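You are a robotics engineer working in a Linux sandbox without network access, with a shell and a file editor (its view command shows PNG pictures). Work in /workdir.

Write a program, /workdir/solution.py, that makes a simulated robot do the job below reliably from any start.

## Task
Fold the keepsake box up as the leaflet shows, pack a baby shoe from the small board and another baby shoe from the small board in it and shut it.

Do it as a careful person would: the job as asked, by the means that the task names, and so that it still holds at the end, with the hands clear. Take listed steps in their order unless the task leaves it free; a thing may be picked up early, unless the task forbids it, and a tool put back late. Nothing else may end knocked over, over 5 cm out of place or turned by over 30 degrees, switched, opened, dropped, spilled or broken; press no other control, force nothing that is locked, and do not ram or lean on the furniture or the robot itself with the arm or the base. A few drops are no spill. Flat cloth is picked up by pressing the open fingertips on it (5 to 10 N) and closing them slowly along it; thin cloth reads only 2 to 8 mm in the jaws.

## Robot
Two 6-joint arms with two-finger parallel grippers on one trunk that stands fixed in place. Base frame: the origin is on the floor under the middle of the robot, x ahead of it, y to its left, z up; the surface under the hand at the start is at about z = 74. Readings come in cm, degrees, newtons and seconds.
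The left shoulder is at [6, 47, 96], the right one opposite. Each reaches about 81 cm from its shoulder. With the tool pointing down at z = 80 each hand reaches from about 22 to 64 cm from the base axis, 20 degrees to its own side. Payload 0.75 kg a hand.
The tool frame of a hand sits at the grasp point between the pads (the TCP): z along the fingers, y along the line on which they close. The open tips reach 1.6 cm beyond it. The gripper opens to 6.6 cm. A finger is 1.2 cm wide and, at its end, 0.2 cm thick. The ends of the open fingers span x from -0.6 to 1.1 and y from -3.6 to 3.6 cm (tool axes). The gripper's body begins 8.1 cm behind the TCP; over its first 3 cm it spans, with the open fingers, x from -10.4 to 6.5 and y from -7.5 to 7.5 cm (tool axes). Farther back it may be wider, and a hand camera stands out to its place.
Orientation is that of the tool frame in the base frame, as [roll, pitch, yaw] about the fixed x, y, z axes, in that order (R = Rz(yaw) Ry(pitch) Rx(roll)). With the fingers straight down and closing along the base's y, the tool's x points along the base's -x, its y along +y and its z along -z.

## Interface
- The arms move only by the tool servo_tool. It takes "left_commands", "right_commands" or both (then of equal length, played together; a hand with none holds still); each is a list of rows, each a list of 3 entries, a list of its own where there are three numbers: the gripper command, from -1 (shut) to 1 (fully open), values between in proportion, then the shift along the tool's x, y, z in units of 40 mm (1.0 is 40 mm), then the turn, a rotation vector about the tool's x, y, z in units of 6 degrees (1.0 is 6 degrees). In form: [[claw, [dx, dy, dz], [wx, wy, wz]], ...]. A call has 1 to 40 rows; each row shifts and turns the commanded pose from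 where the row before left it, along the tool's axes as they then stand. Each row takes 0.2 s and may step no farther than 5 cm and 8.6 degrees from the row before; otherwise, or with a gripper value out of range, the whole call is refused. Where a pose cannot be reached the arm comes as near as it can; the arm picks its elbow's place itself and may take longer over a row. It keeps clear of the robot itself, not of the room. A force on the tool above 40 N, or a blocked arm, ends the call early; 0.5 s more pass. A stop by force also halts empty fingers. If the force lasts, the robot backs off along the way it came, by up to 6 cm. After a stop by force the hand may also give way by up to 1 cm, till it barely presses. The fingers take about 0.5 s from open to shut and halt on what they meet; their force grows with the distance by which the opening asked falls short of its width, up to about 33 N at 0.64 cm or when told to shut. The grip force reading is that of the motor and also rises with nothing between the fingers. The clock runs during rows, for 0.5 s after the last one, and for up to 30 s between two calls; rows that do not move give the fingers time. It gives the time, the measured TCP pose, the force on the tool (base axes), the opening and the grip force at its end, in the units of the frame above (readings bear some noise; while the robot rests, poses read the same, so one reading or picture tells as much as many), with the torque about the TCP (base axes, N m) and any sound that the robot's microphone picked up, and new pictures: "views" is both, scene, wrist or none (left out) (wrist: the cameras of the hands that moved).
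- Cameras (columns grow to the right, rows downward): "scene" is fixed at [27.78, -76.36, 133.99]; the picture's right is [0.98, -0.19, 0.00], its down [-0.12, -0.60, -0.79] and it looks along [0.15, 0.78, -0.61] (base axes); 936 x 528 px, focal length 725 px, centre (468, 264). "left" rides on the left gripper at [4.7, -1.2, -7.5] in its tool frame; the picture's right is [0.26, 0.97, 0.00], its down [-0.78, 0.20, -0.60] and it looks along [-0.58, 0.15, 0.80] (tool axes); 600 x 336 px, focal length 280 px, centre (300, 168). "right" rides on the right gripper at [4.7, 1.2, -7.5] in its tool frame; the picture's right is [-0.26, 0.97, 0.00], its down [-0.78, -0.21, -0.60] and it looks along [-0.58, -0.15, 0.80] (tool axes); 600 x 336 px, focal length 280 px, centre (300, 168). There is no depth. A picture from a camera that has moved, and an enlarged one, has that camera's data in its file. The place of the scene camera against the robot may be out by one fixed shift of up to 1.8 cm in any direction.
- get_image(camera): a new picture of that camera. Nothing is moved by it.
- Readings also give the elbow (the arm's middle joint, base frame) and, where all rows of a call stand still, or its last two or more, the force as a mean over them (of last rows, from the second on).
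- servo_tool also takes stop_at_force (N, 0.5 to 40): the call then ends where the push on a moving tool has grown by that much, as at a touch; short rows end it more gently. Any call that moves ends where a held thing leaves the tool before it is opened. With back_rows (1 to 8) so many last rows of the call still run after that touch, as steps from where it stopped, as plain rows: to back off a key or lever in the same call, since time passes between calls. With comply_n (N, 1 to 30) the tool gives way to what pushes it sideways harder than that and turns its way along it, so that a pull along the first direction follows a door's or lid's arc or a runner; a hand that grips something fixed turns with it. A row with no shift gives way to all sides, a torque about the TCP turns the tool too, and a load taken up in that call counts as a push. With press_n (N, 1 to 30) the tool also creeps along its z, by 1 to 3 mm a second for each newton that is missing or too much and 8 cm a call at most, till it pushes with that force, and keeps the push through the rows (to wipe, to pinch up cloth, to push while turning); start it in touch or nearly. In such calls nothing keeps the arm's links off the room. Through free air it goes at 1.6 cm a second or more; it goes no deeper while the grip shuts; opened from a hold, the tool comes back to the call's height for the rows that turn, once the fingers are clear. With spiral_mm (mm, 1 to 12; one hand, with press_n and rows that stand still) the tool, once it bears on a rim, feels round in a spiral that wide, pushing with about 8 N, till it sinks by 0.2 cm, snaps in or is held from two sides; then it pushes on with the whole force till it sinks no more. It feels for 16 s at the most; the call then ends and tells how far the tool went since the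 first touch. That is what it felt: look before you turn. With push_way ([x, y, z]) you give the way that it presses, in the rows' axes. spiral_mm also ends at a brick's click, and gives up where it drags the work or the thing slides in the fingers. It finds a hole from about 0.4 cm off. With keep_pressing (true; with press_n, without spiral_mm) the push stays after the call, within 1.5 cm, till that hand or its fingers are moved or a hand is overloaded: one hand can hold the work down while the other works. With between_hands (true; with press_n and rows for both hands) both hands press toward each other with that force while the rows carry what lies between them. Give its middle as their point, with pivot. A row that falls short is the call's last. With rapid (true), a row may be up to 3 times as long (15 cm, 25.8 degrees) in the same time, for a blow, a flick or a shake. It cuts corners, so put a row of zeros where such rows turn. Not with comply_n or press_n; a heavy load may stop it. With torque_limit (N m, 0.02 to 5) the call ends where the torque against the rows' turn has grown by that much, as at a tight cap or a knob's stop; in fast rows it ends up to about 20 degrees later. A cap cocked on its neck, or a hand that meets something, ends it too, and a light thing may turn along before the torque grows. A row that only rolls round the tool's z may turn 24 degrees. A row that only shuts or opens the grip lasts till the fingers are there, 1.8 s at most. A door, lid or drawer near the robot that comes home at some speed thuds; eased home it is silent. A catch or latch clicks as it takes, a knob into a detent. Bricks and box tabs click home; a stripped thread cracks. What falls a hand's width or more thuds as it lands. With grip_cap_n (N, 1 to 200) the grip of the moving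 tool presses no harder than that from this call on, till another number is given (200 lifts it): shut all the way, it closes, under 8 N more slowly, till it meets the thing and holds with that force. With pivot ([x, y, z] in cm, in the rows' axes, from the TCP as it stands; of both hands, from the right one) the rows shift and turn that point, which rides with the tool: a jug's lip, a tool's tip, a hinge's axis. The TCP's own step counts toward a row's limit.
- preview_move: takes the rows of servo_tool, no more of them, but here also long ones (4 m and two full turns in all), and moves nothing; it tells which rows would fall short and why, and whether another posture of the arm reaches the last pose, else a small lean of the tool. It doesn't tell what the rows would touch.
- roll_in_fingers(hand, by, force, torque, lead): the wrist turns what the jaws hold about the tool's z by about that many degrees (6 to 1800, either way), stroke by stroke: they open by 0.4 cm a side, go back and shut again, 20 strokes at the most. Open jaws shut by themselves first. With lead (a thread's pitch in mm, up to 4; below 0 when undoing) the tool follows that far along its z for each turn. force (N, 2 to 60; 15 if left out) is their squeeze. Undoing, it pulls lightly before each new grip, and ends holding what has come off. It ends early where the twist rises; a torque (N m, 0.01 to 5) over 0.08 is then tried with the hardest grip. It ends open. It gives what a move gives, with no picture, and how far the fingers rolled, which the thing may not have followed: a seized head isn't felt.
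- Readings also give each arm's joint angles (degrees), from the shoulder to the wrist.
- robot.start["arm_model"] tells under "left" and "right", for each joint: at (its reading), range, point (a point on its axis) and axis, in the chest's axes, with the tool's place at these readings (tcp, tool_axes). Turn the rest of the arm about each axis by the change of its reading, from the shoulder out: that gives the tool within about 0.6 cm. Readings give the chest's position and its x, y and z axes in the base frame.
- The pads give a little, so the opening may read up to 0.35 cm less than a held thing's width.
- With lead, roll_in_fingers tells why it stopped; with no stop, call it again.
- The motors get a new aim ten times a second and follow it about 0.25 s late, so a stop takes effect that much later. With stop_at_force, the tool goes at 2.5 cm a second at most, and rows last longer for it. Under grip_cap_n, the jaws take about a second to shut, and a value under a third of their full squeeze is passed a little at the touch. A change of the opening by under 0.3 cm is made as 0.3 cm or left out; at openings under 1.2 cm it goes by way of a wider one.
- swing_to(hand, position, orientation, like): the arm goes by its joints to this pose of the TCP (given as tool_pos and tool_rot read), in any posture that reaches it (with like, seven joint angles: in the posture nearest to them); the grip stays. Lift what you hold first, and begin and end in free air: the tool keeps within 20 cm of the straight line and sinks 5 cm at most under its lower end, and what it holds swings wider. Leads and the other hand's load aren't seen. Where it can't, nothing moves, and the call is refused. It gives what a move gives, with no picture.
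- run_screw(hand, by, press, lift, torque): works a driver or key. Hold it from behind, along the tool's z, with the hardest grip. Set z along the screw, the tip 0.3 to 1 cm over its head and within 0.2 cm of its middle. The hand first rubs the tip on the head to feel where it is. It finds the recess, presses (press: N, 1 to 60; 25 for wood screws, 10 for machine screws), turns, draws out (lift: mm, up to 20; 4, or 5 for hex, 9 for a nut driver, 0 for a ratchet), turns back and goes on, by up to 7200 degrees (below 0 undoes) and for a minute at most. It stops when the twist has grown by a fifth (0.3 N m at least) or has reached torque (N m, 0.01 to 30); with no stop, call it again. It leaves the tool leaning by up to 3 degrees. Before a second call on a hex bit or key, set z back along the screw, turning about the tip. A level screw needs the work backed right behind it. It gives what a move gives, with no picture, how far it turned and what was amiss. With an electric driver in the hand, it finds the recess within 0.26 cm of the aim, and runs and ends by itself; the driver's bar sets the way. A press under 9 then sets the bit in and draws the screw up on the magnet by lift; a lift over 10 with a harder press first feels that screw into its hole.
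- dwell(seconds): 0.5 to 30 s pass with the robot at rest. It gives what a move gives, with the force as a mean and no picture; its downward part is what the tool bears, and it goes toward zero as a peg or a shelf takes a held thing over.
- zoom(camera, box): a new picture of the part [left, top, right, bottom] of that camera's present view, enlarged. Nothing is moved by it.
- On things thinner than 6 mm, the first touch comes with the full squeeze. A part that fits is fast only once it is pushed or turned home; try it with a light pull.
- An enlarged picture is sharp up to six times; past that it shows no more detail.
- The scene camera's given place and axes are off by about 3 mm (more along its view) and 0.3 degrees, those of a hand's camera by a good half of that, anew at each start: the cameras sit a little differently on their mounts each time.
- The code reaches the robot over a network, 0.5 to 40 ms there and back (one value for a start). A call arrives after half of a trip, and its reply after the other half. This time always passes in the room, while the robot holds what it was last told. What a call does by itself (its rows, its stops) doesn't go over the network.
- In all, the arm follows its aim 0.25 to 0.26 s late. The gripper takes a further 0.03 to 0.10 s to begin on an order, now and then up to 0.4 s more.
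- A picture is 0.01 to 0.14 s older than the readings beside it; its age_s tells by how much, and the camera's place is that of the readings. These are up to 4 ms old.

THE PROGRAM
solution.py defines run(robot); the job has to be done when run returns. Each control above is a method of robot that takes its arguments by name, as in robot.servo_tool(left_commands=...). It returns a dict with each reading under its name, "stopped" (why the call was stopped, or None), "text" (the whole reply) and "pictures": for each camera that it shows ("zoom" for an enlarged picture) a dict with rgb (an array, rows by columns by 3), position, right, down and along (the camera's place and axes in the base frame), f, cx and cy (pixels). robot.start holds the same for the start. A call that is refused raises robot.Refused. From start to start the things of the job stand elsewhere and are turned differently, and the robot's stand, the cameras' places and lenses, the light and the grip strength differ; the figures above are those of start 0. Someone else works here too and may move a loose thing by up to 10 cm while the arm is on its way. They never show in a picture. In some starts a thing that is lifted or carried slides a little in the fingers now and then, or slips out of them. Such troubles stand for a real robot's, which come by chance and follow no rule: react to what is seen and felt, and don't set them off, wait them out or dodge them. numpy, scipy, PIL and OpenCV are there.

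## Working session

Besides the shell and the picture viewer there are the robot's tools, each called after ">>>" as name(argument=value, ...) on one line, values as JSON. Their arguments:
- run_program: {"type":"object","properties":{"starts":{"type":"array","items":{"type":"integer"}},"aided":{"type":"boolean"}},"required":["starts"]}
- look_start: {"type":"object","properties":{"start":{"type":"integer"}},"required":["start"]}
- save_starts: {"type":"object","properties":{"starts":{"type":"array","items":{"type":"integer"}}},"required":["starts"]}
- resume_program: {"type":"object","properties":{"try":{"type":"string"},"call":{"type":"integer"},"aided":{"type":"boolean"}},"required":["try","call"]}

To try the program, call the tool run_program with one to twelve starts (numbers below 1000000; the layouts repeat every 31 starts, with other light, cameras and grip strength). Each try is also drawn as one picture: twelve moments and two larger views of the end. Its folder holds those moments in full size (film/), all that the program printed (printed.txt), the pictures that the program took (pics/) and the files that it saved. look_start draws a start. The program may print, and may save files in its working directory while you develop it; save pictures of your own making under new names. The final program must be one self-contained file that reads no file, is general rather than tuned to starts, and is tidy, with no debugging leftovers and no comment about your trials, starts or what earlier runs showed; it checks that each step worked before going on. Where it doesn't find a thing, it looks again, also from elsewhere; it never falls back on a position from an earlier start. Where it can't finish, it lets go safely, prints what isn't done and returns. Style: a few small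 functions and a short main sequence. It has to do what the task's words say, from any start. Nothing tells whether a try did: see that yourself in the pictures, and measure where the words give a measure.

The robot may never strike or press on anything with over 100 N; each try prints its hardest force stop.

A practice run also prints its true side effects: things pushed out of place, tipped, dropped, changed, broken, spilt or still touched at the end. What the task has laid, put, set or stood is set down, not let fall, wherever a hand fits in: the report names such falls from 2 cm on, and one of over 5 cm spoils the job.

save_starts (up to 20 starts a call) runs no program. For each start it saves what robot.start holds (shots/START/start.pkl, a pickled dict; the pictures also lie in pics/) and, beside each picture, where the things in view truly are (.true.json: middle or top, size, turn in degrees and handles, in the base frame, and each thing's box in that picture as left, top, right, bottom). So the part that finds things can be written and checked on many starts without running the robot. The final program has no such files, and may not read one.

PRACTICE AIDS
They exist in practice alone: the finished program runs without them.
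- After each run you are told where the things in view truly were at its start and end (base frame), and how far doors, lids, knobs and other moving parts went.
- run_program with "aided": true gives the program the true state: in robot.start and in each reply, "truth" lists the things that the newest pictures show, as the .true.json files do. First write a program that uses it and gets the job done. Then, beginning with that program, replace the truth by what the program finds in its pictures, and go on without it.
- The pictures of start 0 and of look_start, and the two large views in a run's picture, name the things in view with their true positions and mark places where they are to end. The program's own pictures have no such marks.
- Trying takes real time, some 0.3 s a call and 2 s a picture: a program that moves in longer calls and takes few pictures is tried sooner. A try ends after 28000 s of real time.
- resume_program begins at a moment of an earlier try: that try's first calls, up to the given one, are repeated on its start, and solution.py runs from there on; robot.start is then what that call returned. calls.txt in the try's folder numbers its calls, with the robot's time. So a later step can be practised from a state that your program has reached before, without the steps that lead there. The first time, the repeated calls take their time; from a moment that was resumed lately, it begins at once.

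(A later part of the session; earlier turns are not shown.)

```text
truly, at the start (base frame, cm): keepsake box middle [42.4, -11.6, 74.1], turned 144.0 degrees; baby shoe middle [32.0, 22.4, 76.2], turned -82.0 degrees; keepsake box inside top [42.3, -11.7, 74.3], turned 144.0 degrees; baby shoe middle [45.8, 24.8, 76.2], turned -77.0 degrees; small board middle [38.9, 23.7, 74.2], turned -80.0 degrees; keepsake box right side middle [33.5, -5.2, 74.1], turned to -0.0 degrees (shut 90.0, open 0.0); keepsake box right back ear middle [27.2, -13.9, 74.1], turned to 0.0 degrees (shut 90.0, open 0.0); keepsake box right front ear middle [39.9, 3.5, 74.1], turned to -0.0 degrees (shut 90.0, open 0.0); keepsake box back wall middle [36.0, -20.4, 74.1], turned to -0.0 degrees (shut 90.0, open 0.0); keepsake box right lid wing middle [21.7, -23.3, 74.1], turned to 0.0 degrees (shut 90.0, open 0.0); keepsake box inner wall middle [52.4, 2.2, 74.1], turned to -0.0 degrees (shut 90.0, open 0.0); keepsake box wall top middle [50.6, -0.3, 74.1], turned to -0.0 degrees (shut 90.0, open 0.0); keepsake box front wall middle [48.8, -2.7, 74.1], turned to -0.0 degrees (shut 90.0, open 0.0); keepsake box lid middle [29.8, -28.8, 74.1], turned to 0.0 degrees (shut 90.0, open 0.0); keepsake box left side middle [51.2, -18.0, 74.1], turned to -0.0 degrees (shut 90.0, open 0.0); keepsake box left back ear middle [44.9, -26.7, 74.1], turned to 0.0 degrees (shut 90.0, open 0.0)
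truly, at the end (base frame, cm): keepsake box wall top middle [35.1, 2.7, 79.7], turned to 81.9 degrees (shut 90.0, open 0.0); small board middle [39.0, 23.4, 74.2], turned -80.0 degrees; keepsake box front wall middle [35.1, 3.0, 76.9], turned to 89.5 degrees (shut 90.0, open 0.0); keepsake box inner wall middle [35.1, 2.3, 77.0], turned to 97.3 degrees (shut 90.0, open 0.0); keepsake box lid middle [35.0, -5.9, 79.4], turned to 94.1 degrees (shut 90.0, open 0.0); keepsake box right side middle [26.8, -5.1, 76.9], turned to 89.6 degrees (shut 90.0, open 0.0); keepsake box right lid wing middle [27.4, -5.5, 77.3], turned to 92.7 degrees (shut 90.0, open 0.0); keepsake box back wall middle [34.9, -13.4, 76.9], turned to 87.9 degrees (shut 90.0, open 0.0); keepsake box left side middle [43.2, -5.3, 76.9], turned to 89.9 degrees (shut 90.0, open 0.0)
truly, parts that move: keepsake box right side turns from 90 (shut) to 0 (open) degrees: -0 at the start, -0 to 152.9 on the way, 89.6 at the end; keepsake box right back ear turns from 90 (shut) to 0 (open) degrees: 0 at the start, -51 to 153.2 on the way, 89.5 at the end; keepsake box right front ear turns from 90 (shut) to 0 (open) degrees: -0 at the start, -51 to 154.3 on the way, 89.6 at the end; keepsake box back wall turns from 90 (shut) to 0 (open) degrees: -0 at the start, -0.9 to 90.5 on the way, 87.9 at the end; keepsake box right lid wing turns from 90 (shut) to 0 (open) degrees: 0 at the start, 0 to 159.9 on the way, 92.7 at the end; keepsake box inner wall turns from 90 (shut) to 0 (open) degrees: -0 at the start, -0.1 to 109.2 on the way, 97.3 at the end; keepsake box wall top turns from 90 (shut) to 0 (open) degrees: -0 at the start, -0 to 98.2 on the way, 81.9 at the end; keepsake box front wall turns from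 90 (shut) to 0 (open) degrees: -0 at the start, -2.6 to 90.5 on the way, 89.5 at the end

start 107: the program ran to its end; ended at 1419 s after 808 calls; force stops 0; side effects: none; picture: runs/080_start107/film.png
truly, at the start (base frame, cm): keepsake box middle [38.4, -8.5, 74.1], turned 166.0 degrees; baby shoe middle [47.4, 23.2, 76.2], turned -83.0 degrees; keepsake box inside top [38.3, -8.7, 74.3], turned 166.0 degrees; baby shoe middle [33.5, 22.1, 76.2], turned -88.0 degrees; keepsake box right side middle [27.8, -5.8, 74.1], turned to -0.0 degrees (shut 90.0, open 0.0); keepsake box back wall middle [35.6, -19.1, 74.1], turned to -0.0 degrees (shut 90.0, open 0.0); keepsake box right back ear middle [25.1, -16.2, 74.1], turned to 0.0 degrees (shut 90.0, open 0.0); keepsake box front wall middle [41.1, 2.1, 74.1], turned to -0.0 degrees (shut 90.0, open 0.0); keepsake box right front ear middle [30.5, 4.6, 74.1], turned to -0.0 degrees (shut 90.0, open 0.0); keepsake box left side middle [48.9, -11.2, 74.1], turned to -0.0 degrees (shut 90.0, open 0.0); small board middle [40.4, 22.7, 74.2], turned -86.0 degrees; keepsake box wall top middle [41.9, 5.1, 74.1], turned to -0.0 degrees (shut 90.0, open 0.0); keepsake box left back ear middle [46.2, -21.6, 74.1], turned to 0.0 degrees (shut 90.0, open 0.0); keepsake box inner wall middle [42.6, 8.0, 74.1], turned to 0.0 degrees (shut 90.0, open 0.0); keepsake box left front ear middle [51.6, -0.8, 74.1], turned to -0.0 degrees (shut 90.0, open 0.0); keepsake box lid middle [33.1, -29.2, 74.1], turned to 0.0 degrees (shut 90.0, open 0.0)
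truly, at the end (base frame, cm): keepsake box wall top middle [35.6, 3.4, 79.7], turned to 81.3 degrees (shut 90.0, open 0.0); small board middle [40.6, 22.4, 74.2], turned -86.0 degrees; keepsake box front wall middle [35.6, 3.7, 76.9], turned to 89.6 degrees (shut 90.0, open 0.0); keepsake box inner wall middle [35.5, 3.0, 77.0], turned to 98.2 degrees (shut 90.0, open 0.0); keepsake box lid middle [35.3, -5.2, 79.4], turned to 94.1 degrees (shut 90.0, open 0.0); keepsake box right side middle [27.1, -4.2, 76.9], turned to 89.6 degrees (shut 90.0, open 0.0); keepsake box right lid wing middle [27.6, -4.7, 77.3], turned to 90.5 degrees (shut 90.0, open 0.0); keepsake box back wall middle [35.0, -12.7, 76.9], turned to 87.9 degrees (shut 90.0, open 0.0); keepsake box left side middle [43.4, -4.8, 76.9], turned to 89.9 degrees (shut 90.0, open 0.0)
truly, parts that move: keepsake box right side turns from 90 (shut) to 0 (open) degrees: -0 at the start, -0 to 151.5 on the way, 89.6 at the end; keepsake box back wall turns from 90 (shut) to 0 (open) degrees: -0 at the start, -0.6 to 90.4 on the way, 87.9 at the end; keepsake box right back ear turns from 90 (shut) to 0 (open) degrees: 0 at the start, -48.1 to 153.2 on the way, 89.5 at the end; keepsake box front wall turns from 90 (shut) to 0 (open) degrees: -0 at the start, -1.7 to 90.5 on the way, 89.6 at the end; keepsake box right front ear turns from 90 (shut) to 0 (open) degrees: -0 at the start, -48.2 to 153.8 on the way, 89.6 at the end; keepsake box left side turns from 90 (shut) to 0 (open) degrees: -0 at the start, -0 to 156.9 on the way, 89.9 at the end; keepsake box wall top turns from 90 (shut) to 0 (open) degrees: -0 at the start, -0.1 to 98.2 on the way, 81.3 at the end; keepsake box left back ear turns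 from 90 (shut) to 0 (open) degrees: 0 at the start, -66.2 to 152.3 on the way, 89.5 at the end

start 108: the program ran to its end; ended at 1260 s after 725 calls; force stops 0; side effects: none; picture: runs/080_start108/film.png
truly, at the start (base frame, cm): keepsake box middle [42.7, -6.3, 74.1], turned -166.0 degrees; baby shoe middle [32.0, 23.7, 76.2], turned -84.0 degrees; keepsake box inside top [42.7, -6.5, 74.3], turned -166.0 degrees; baby shoe middle [45.9, 25.6, 76.2], turned -79.0 degrees; small board middle [39.0, 24.7, 74.2], turned -82.0 degrees; keepsake box inner wall middle [38.6, 10.2, 74.1], turned to -0.0 degrees (shut 90.0, open 0.0); keepsake box right side middle [32.1, -9.0, 74.1], turned to -0.0 degrees (shut 90.0, open 0.0); keepsake box wall top middle [39.3, 7.3, 74.1], turned to -0.0 degrees (shut 90.0, open 0.0); keepsake box right back ear middle [34.7, -19.4, 74.1], turned to 0.0 degrees (shut 90.0, open 0.0); keepsake box left front ear middle [50.7, 6.7, 74.1], turned to -0.0 degrees (shut 90.0, open 0.0); keepsake box front wall middle [40.1, 4.3, 74.1], turned to -0.0 degrees (shut 90.0, open 0.0); keepsake box right front ear middle [29.5, 1.4, 74.1], turned to -0.0 degrees (shut 90.0, open 0.0); keepsake box back wall middle [45.4, -16.9, 74.1], turned to -0.0 degrees (shut 90.0, open 0.0); keepsake box right lid wing middle [38.4, -29.7, 74.1], turned to 0.0 degrees (shut 90.0, open 0.0); keepsake box left side middle [53.3, -3.7, 74.1], turned to -0.0 degrees (shut 90.0, open 0.0); keepsake box lid middle [47.9, -27.0, 74.1], turned to 0.0 degrees (shut 90.0, open 0.0)
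truly, at the end (base frame, cm): keepsake box wall top middle [36.1, 3.4, 79.7], turned to 80.7 degrees (shut 90.0, open 0.0); small board middle [39.0, 24.5, 74.2], turned -82.0 degrees; keepsake box front wall middle [36.1, 3.7, 76.9], turned to 89.6 degrees (shut 90.0, open 0.0); keepsake box inner wall middle [36.1, 3.0, 77.0], turned to 98.5 degrees (shut 90.0, open 0.0); keepsake box lid flap middle [36.1, 2.6, 76.9], turned to 85.8 degrees (shut 90.0, open 0.0); keepsake box lid middle [35.9, -5.2, 79.4], turned to 94.0 degrees (shut 90.0, open 0.0); keepsake box right side middle [27.8, -4.3, 76.9], turned to 89.6 degrees (shut 90.0, open 0.0); keepsake box right lid wing middle [28.3, -4.7, 77.3], turned to 91.2 degrees (shut 90.0, open 0.0); keepsake box back wall middle [35.8, -12.7, 76.9], turned to 87.8 degrees (shut 90.0, open 0.0); keepsake box left side middle [44.1, -4.6, 76.9], turned to 89.8 degrees (shut 90.0, open 0.0); red network plug middle [41.3, -64.6, 75.8], turned 0.0 degrees; black power plug middle [36.5, -69.3, 75.8], turned 0.0 degrees
truly, parts that move: keepsake box inner wall turns from 90 (shut) to 0 (open) degrees: -0 at the start, -0 to 112.8 on the way, 98.5 at the end; keepsake box right side turns from 90 (shut) to 0 (open) degrees: -0 at the start, -0 to 153.1 on the way, 89.6 at the end; keepsake box wall top turns from 90 (shut) to 0 (open) degrees: -0 at the start, -0 to 98.2 on the way, 80.7 at the end; keepsake box right back ear turns from 90 (shut) to 0 (open) degrees: 0 at the start, -51 to 153.6 on the way, 89.5 at the end; keepsake box left front ear turns from 90 (shut) to 0 (open) degrees: -0 at the start, -68.1 to 150.7 on the way, 89.6 at the end; keepsake box front wall turns from 90 (shut) to 0 (open) degrees: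 -0 at the start, -3 to 90.5 on the way, 89.6 at the end; keepsake box right front ear turns from 90 (shut) to 0 (open) degrees: -0 at the start, -51 to 154.5 on the way, 89.6 at the end; keepsake box back wall turns from 90 (shut) to 0 (open) degrees: -0 at the start, -0.7 to 90.4 on the way, 87.8 at the end

start 109: the program ran to its end; ended at 1322 s after 742 calls; force stops 0; side effects: none; picture: runs/080_start109/film.png
truly, at the start (base frame, cm): keepsake box middle [36.5, -4.9, 74.1], turned -172.0 degrees; baby shoe middle [45.7, 25.9, 76.2], turned 92.0 degrees; keepsake box inside top [36.5, -5.1, 74.3], turned -172.0 degrees; baby shoe middle [31.7, 24.9, 76.2], turned 97.0 degrees; keepsake box front wall middle [35.0, 5.9, 74.1], turned to -0.0 degrees (shut 90.0, open 0.0); keepsake box right side middle [25.7, -6.5, 74.1], turned to -0.0 degrees (shut 90.0, open 0.0); keepsake box wall top middle [34.5, 8.9, 74.1], turned to -0.0 degrees (shut 90.0, open 0.0); keepsake box right front ear middle [24.2, 4.2, 74.1], turned to -0.0 degrees (shut 90.0, open 0.0); keepsake box left side middle [47.3, -3.4, 74.1], turned to -0.0 degrees (shut 90.0, open 0.0); keepsake box inner wall middle [34.1, 12.0, 74.1], turned to -0.0 degrees (shut 90.0, open 0.0); keepsake box left front ear middle [45.8, 7.2, 74.1], turned to -0.0 degrees (shut 90.0, open 0.0); keepsake box back wall middle [38.0, -15.8, 74.1], turned to -0.0 degrees (shut 90.0, open 0.0); keepsake box right back ear middle [27.2, -17.1, 74.1], turned to 0.0 degrees (shut 90.0, open 0.0); small board middle [38.7, 25.4, 74.2], turned 94.0 degrees; keepsake box left back ear middle [48.8, -14.1, 74.1], turned to 0.0 degrees (shut 90.0, open 0.0); keepsake box leaflet middle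 [65.4, -7.6, 87.3], turned -100.0 degrees
truly, at the end (base frame, cm): keepsake box wall top middle [35.0, 3.5, 79.7], turned to 81.1 degrees (shut 90.0, open 0.0); small board middle [38.6, 25.4, 74.2], turned 94.0 degrees; keepsake box front wall middle [35.0, 3.9, 76.9], turned to 89.6 degrees (shut 90.0, open 0.0); keepsake box inner wall middle [35.0, 3.2, 77.0], turned to 98.0 degrees (shut 90.0, open 0.0); keepsake box lid middle [34.9, -5.0, 79.3], turned to 94.6 degrees (shut 90.0, open 0.0); keepsake box right side middle [26.7, -4.2, 76.9], turned to 89.7 degrees (shut 90.0, open 0.0); keepsake box right lid wing middle [27.2, -4.6, 77.2], turned to 91.1 degrees (shut 90.0, open 0.0); keepsake box back wall middle [34.7, -12.6, 76.9], turned to 87.9 degrees (shut 90.0, open 0.0); keepsake box left side middle [43.0, -4.5, 76.9], turned to 89.8 degrees (shut 90.0, open 0.0); red network plug middle [36.3, -64.6, 75.8], turned 0.0 degrees; black power plug middle [31.5, -69.3, 75.8], turned 0.0 degrees
truly, parts that move: keepsake box front wall turns from 90 (shut) to 0 (open) degrees: -0 at the start, -3.1 to 90.5 on the way, 89.6 at the end; keepsake box right side turns from 90 (shut) to 0 (open) degrees: -0 at the start, -0 to 152.4 on the way, 89.7 at the end; keepsake box wall top turns from 90 (shut) to 0 (open) degrees: -0 at the start, -0 to 97.9 on the way, 81.1 at the end; keepsake box right front ear turns from 90 (shut) to 0 (open) degrees: -0 at the start, -49.6 to 154.1 on the way, 89.6 at the end; keepsake box left side turns from 90 (shut) to 0 (open) degrees: -0 at the start, -0 to 156 on the way, 89.8 at the end; keepsake box inner wall turns from 90 (shut) to 0 (open) degrees: -0 at the start, -0 to 109.6 on the way, 98 at the end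; keepsake box left front ear turns from 90 (shut) to 0 (open) degrees: -0 at the start, -61.8 to 151.8 on the way, 89.6 at the end; keepsake box back wall turns from 90 (shut) to 0 (open) degrees: -0 at the start, -0.9 to 90.4 on the way, 87.9 at the end

start 110: the program ran to its end; ended at 1299 s after 756 calls; force stops 0; side effects: none; picture: runs/080_start110/film.png
truly, at the start (base frame, cm): keepsake box middle [42.4, -3.6, 74.1], turned -158.0 degrees; baby shoe middle [50.1, 26.9, 76.2], turned -77.0 degrees; keepsake box inside top [42.4, -3.8, 74.3], turned -158.0 degrees; baby shoe middle [36.3, 24.5, 76.2], turned -82.0 degrees; keepsake box inner wall middle [36.1, 12.3, 74.1], turned to -0.0 degrees (shut 90.0, open 0.0); small board middle [43.2, 25.8, 74.2], turned -80.0 degrees; keepsake box wall top middle [37.2, 9.4, 74.1], turned to -0.0 degrees (shut 90.0, open 0.0); keepsake box front wall middle [38.3, 6.6, 74.1], turned to -0.0 degrees (shut 90.0, open 0.0); keepsake box left front ear middle [48.5, 10.4, 74.1], turned to -0.0 degrees (shut 90.0, open 0.0); keepsake box right front ear middle [28.3, 2.4, 74.1], turned to -0.0 degrees (shut 90.0, open 0.0); keepsake box right side middle [32.2, -7.6, 74.1], turned to -0.0 degrees (shut 90.0, open 0.0); keepsake box left side middle [52.5, 0.4, 74.1], turned to -0.0 degrees (shut 90.0, open 0.0); keepsake box right back ear middle [36.2, -17.6, 74.1], turned to 0.0 degrees (shut 90.0, open 0.0); keepsake box back wall middle [46.4, -13.7, 74.1], turned to -0.0 degrees (shut 90.0, open 0.0); keepsake box right lid wing middle [41.2, -27.3, 74.1], turned to 0.0 degrees (shut 90.0, open 0.0); keepsake box left back ear middle [56.5, -9.6, 74.1], turned to 0.0 degrees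 (shut 90.0, open 0.0)
truly, at the end (base frame, cm): keepsake box wall top middle [34.7, 3.6, 79.7], turned to 81.6 degrees (shut 90.0, open 0.0); keepsake box front wall middle [34.7, 3.9, 76.9], turned to 89.5 degrees (shut 90.0, open 0.0); keepsake box inner wall middle [34.7, 3.2, 77.0], turned to 97.6 degrees (shut 90.0, open 0.0); small board middle [43.4, 25.5, 74.2], turned -81.0 degrees; keepsake box lid middle [34.8, -4.9, 79.3], turned to 94.6 degrees (shut 90.0, open 0.0); keepsake box right side middle [26.6, -4.3, 76.9], turned to 89.8 degrees (shut 90.0, open 0.0); keepsake box right lid wing middle [27.1, -4.7, 77.2], turned to 90.2 degrees (shut 90.0, open 0.0); keepsake box back wall middle [34.8, -12.5, 76.9], turned to 87.9 degrees (shut 90.0, open 0.0); keepsake box left side middle [42.9, -4.2, 76.9], turned to 89.7 degrees (shut 90.0, open 0.0)
truly, parts that move: keepsake box inner wall turns from 90 (shut) to 0 (open) degrees: -0 at the start, -0 to 108.1 on the way, 97.6 at the end; keepsake box wall top turns from 90 (shut) to 0 (open) degrees: -0 at the start, -0 to 98.1 on the way, 81.6 at the end; keepsake box front wall turns from 90 (shut) to 0 (open) degrees: -0 at the start, -1.5 to 90.5 on the way, 89.5 at the end; keepsake box left front ear turns from 90 (shut) to 0 (open) degrees: -0 at the start, -41 to 152.4 on the way, 89.6 at the end; keepsake box right front ear turns from 90 (shut) to 0 (open) degrees: -0 at the start, -51.3 to 154.3 on the way, 89.6 at the end; keepsake box right side turns from 90 (shut) to 0 (open) degrees: -0 at the start, -0 to 153.1 on the way, 89.8 at the end; keepsake box left side turns from 90 (shut) to 0 (open) degrees: -0 at the start, -0 to 150.3 on the way, 89.7 at the end; keepsake box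 right back ear turns from 90 (shut) to 0 (open) degrees: 0 at the start, -51.2 to 154.6 on the way, 89.5 at the end

start 111: the program ran to its end; ended at 1426 s after 798 calls; force stops 0; side effects: none; picture: runs/080_start111/film.png
truly, at the start (base frame, cm): keepsake box middle [40.1, -0.9, 74.1], turned -176.0 degrees; baby shoe middle [38.7, 29.8, 76.2], turned 74.0 degrees; keepsake box inside top [40.1, -1.1, 74.3], turned -176.0 degrees; baby shoe middle [52.0, 25.2, 76.2], turned 69.0 degrees; keepsake box right side middle [29.2, -1.8, 74.1], turned to -0.0 degrees (shut 90.0, open 0.0); keepsake box right back ear middle [30.1, -12.5, 74.1], turned to 0.0 degrees (shut 90.0, open 0.0); keepsake box back wall middle [41.0, -11.8, 74.1], turned to -0.0 degrees (shut 90.0, open 0.0); keepsake box right front ear middle [28.4, 8.9, 74.1], turned to -0.0 degrees (shut 90.0, open 0.0); small board middle [45.3, 27.5, 74.2], turned 71.0 degrees; keepsake box front wall middle [39.3, 10.0, 74.1], turned to -0.0 degrees (shut 90.0, open 0.0); keepsake box left side middle [51.0, -0.1, 74.1], turned to -0.0 degrees (shut 90.0, open 0.0); keepsake box wall top middle [39.0, 13.0, 74.1], turned to -0.0 degrees (shut 90.0, open 0.0); keepsake box left back ear middle [51.8, -10.8, 74.1], turned to 0.0 degrees (shut 90.0, open 0.0); keepsake box right lid wing middle [32.0, -23.3, 74.1], turned to 0.0 degrees (shut 90.0, open 0.0); keepsake box lid middle [41.8, -22.2, 74.1], turned to 0.0 degrees (shut 90.0, open 0.0); keepsake box inner wall middle [38.8, 16.1, 74.1], turned to -0.0 degrees (shut 90.0, open 0.0)
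truly, at the end (base frame, cm): keepsake box wall top middle [34.3, 2.7, 79.7], turned to 80.9 degrees (shut 90.0, open 0.0); keepsake box front wall middle [34.3, 3.0, 76.9], turned to 89.6 degrees (shut 90.0, open 0.0); keepsake box inner wall middle [34.3, 2.3, 77.0], turned to 98.2 degrees (shut 90.0, open 0.0); small board middle [45.3, 27.6, 74.2], turned 72.0 degrees; keepsake box lid middle [34.3, -5.9, 79.4], turned to 94.0 degrees (shut 90.0, open 0.0); keepsake box back wall middle [34.2, -13.5, 76.9], turned to 87.9 degrees (shut 90.0, open 0.0); keepsake box right side middle [26.1, -5.1, 76.9], turned to 89.6 degrees (shut 90.0, open 0.0); keepsake box left side middle [42.4, -5.2, 76.9], turned to 89.8 degrees (shut 90.0, open 0.0)
truly, parts that move: keepsake box right side turns from 90 (shut) to 0 (open) degrees: -0 at the start, -0 to 151.2 on the way, 89.6 at the end; keepsake box right back ear turns from 90 (shut) to 0 (open) degrees: 0 at the start, -46.6 to 153.7 on the way, 89.8 at the end; keepsake box back wall turns from 90 (shut) to 0 (open) degrees: -0 at the start, -1.5 to 90.5 on the way, 87.9 at the end; keepsake box right front ear turns from 90 (shut) to 0 (open) degrees: -0 at the start, -46.7 to 154 on the way, 89.6 at the end; keepsake box front wall turns from 90 (shut) to 0 (open) degrees: -0 at the start, -2.3 to 90.5 on the way, 89.6 at the end; keepsake box left side turns from 90 (shut) to 0 (open) degrees: -0 at the start, -0 to 156.3 on the way, 89.8 at the end; keepsake box wall top turns from 90 (shut) to 0 (open) degrees: -0 at the start, -0.1 to 98.2 on the way, 80.9 at the end; keepsake box left back ear turns from 90 (shut) to 0 (open) degrees: 0 at the start, -64.2 to 153.3 on the way, 89.5 at the end
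```

View /workdir/runs/080_start105/film.png

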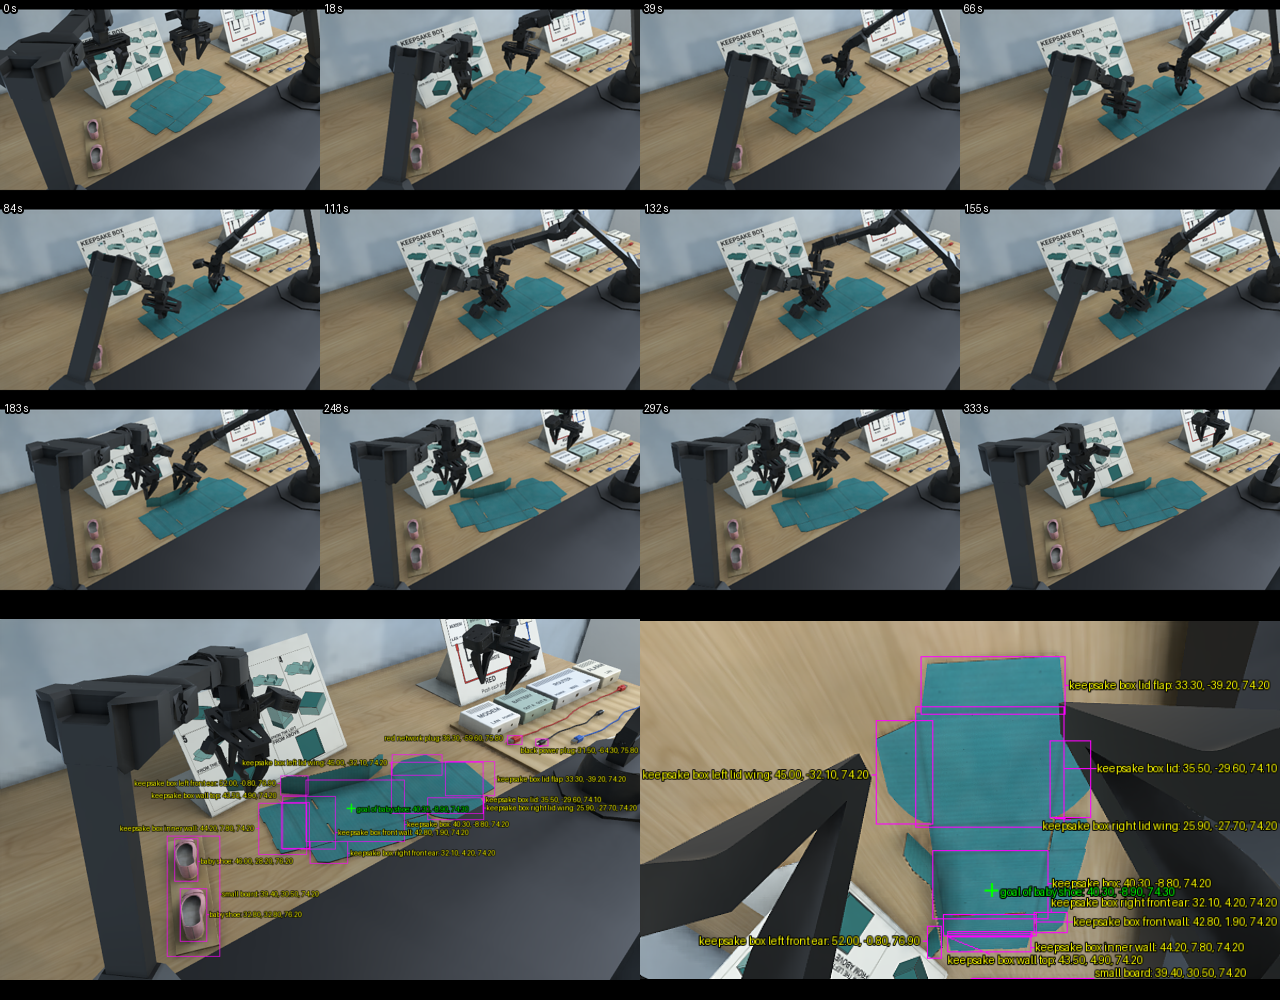

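```bash
cd /workdir; cat runs/080_start105/printed.txt; cat runs/080_start105/calls.txt | cut -c1-170 | head -210; ls runs/080_start105/pics | head -150 | tr '\n' ' '
```

```text
Not done: fold the box, pack the shoes, shut the box (the near wall is not up).
1 3.8 s servo_tool
2 4.8 s dwell
3 4.8 s get_image
4 4.8 s get_image
5 6.6 s servo_tool
6 7.6 s dwell
7 7.6 s get_image
8 7.6 s get_image
9 11.4 s servo_tool
10 12.4 s dwell
11 12.4 s get_image
12 12.4 s get_image
13 14.8 s servo_tool
14 15.8 s dwell
15 15.8 s get_image
16 15.8 s get_image
17 18.1 s servo_tool
18 19.1 s dwell
19 19.1 s get_image
20 19.2 s get_image
21 26.7 s servo_tool
22 27.7 s dwell
23 27.7 s get_image
24 27.7 s get_image
25 30.1 s servo_tool
26 31.1 s dwell
27 31.1 s get_image
28 31.1 s get_image
29 34.0 s servo_tool
30 36.8 s servo_tool
31 39.5 s servo_tool
32 40.8 s servo_tool
33 42.1 s servo_tool
34 43.6 s servo_tool
35 48.1 s servo_tool
36 49.1 s dwell
37 49.1 s get_image
38 49.2 s get_image
39 51.3 s servo_tool
40 52.3 s dwell
41 52.3 s get_image
42 52.3 s get_image
43 55.2 s servo_tool
44 57.7 s servo_tool
45 60.5 s servo_tool
46 61.9 s servo_tool
47 63.2 s servo_tool
48 64.5 s servo_tool
49 65.8 s servo_tool
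50 67.2 s servo_tool
51 71.9 s servo_tool
52 72.9 s dwell
53 72.9 s get_image
54 72.9 s get_image
55 75.1 s servo_tool
56 76.1 s dwell
57 76.1 s get_image
58 76.1 s get_image
59 79.0 s servo_tool
60 81.5 s servo_tool
61 84.3 s servo_tool
62 85.6 s servo_tool
63 90.3 s servo_tool
64 91.3 s dwell
65 91.3 s get_image
66 91.3 s get_image
67 98.2 s servo_tool
68 99.2 s dwell
69 99.2 s get_image
70 99.2 s get_image
71 102.1 s servo_tool
72 103.1 s dwell
73 103.1 s get_image
74 111.3 s servo_tool
75 114.1 s servo_tool
76 115.0 s servo_tool
77 115.9 s servo_tool
78 116.8 s servo_tool
79 117.8 s servo_tool
80 118.8 s servo_tool
81 119.7 s servo_tool
82 121.0 s servo_tool
83 122.3 s servo_tool
84 123.5 s servo_tool
85 124.4 s servo_tool
86 125.3 s servo_tool
87 126.3 s servo_tool
88 127.6 s servo_tool
89 128.9 s servo_tool
90 129.9 s servo_tool
91 130.8 s servo_tool
92 131.7 s servo_tool
93 132.6 s servo_tool
94 133.5 s servo_tool
95 134.4 s servo_tool
96 135.4 s servo_tool
97 136.3 s servo_tool
98 137.2 s servo_tool
99 138.1 s servo_tool
100 139.0 s servo_tool
101 140.0 s servo_tool
102 140.9 s servo_tool
103 141.8 s servo_tool
104 142.7 s servo_tool
105 143.6 s servo_tool
106 144.5 s servo_tool
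107 145.5 s servo_tool
108 146.4 s servo_tool
109 147.3 s servo_tool
110 148.2 s servo_tool
111 149.1 s servo_tool
112 150.0 s servo_tool
113 151.0 s servo_tool
114 153.1 s servo_tool
115 155.2 s servo_tool
116 157.3 s servo_tool
117 159.4 s servo_tool
118 163.6 s servo_tool
119 172.2 s servo_tool
120 172.9 s servo_tool
121 173.9 s dwell
122 173.9 s get_image
123 173.9 s get_image
124 180.9 s servo_tool
125 181.9 s dwell
126 181.9 s get_image
127 181.9 s get_image
128 183.4 s servo_tool
129 186.5 s servo_tool
130 188.7 s servo_tool
131 197.2 s servo_tool
132 198.2 s dwell
133 198.2 s get_image
134 198.2 s get_image
135 205.5 s servo_tool
136 206.5 s dwell
137 206.5 s get_image
138 206.6 s get_image
139 213.9 s servo_tool
140 214.9 s dwell
141 214.9 s get_image
142 214.9 s get_image
143 222.4 s servo_tool
144 223.4 s dwell
145 223.4 s get_image
146 223.4 s get_image
147 230.8 s servo_tool
148 231.8 s dwell
149 231.8 s get_image
150 231.8 s get_image
151 239.4 s servo_tool
152 240.4 s dwell
153 240.4 s get_image
154 240.4 s get_image
155 247.7 s servo_tool
156 248.7 s dwell
157 248.7 s get_image
158 248.7 s get_image
159 256.3 s servo_tool
160 257.3 s dwell
161 257.3 s get_image
162 257.4 s get_image
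163 264.7 s servo_tool
164 265.7 s dwell
165 265.7 s get_image
166 265.7 s get_image
167 273.3 s servo_tool
168 274.3 s dwell
169 274.3 s get_image
170 274.3 s get_image
171 277.2 s servo_tool
172 278.2 s dwell
173 278.2 s get_image
174 280.0 s servo_tool
175 288.6 s servo_tool
176 289.6 s dwell
177 289.6 s get_image
178 289.6 s get_image
179 297.2 s servo_tool
180 298.2 s dwell
181 298.2 s get_image
182 298.3 s get_image
183 299.8 s servo_tool
184 302.1 s servo_tool
185 303.6 s servo_tool
186 312.2 s servo_tool
187 313.2 s dwell
188 313.2 s get_image
189 313.2 s get_image
190 320.5 s servo_tool
191 321.5 s dwell
192 321.5 s get_image
193 321.5 s get_image
194 328.8 s servo_tool
195 329.8 s dwell
196 329.8 s get_image
197 329.8 s get_image
198 331.6 s servo_tool
199 332.9 s servo_tool
000_left.json 000_left.png 000_right.json 000_right.png 000_scene.json 000_scene.png 003_left.json 003_left.png 004_right.json 004_right.png 008_left.json 008_left.png 009_right.json 009_right.png 013_left.json 013_left.png 014_right.json 014_right.png 017_left.json 017_left.png 018_right.json 018_right.png 022_left.json 022_left.png 023_right.json 023_right.png 027_left.json 027_left.png 028_right.json 028_right.png 031_left.json 031_left.png 032_right.json 032_right.png 044_left.json 044_left.png 045_right.json 045_right.png 048_left.json 048_left.png 049_right.json 049_right.png 064_left.json 064_left.png 065_right.json 065_right.png 068_left.json 068_left.png 069_right.json 069_right.png 079_left.json 079_left.png 080_right.json 080_right.png 084_left.json 084_left.png 085_right.json 085_right.png 088_right.json 088_right.png 146_left.json 146_left.png 147_right.json 147_right.png 150_left.json 150_left.png 151_right.json 151_right.png 159_left.json 159_left.png 160_right.json 160_right.png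 163_left.json 163_left.png 164_right.json 164_right.png 168_left.json 168_left.png 169_right.json 169_right.png 172_left.json 172_left.png 173_right.json 173_right.png 177_left.json 177_left.png 178_right.json 178_right.png 181_left.json 181_left.png 182_right.json 182_right.png 186_left.json 186_left.png 187_right.json 187_right.png 190_left.json 190_left.png 191_right.json 191_right.png 195_left.json 195_left.png 196_right.json 196_right.png 199_left.json 199_left.png 200_right.json 200_right.png 203_left.json 203_left.png 208_left.json 208_left.png 209_right.json 209_right.png 213_left.json 213_left.png 214_right.json 214_right.png 221_left.json 221_left.png 222_right.json 222_right.png 225_left.json 225_left.png 226_right.json 226_right.png 230_left.json 230_left.png 231_right.json 231_right.png 
```

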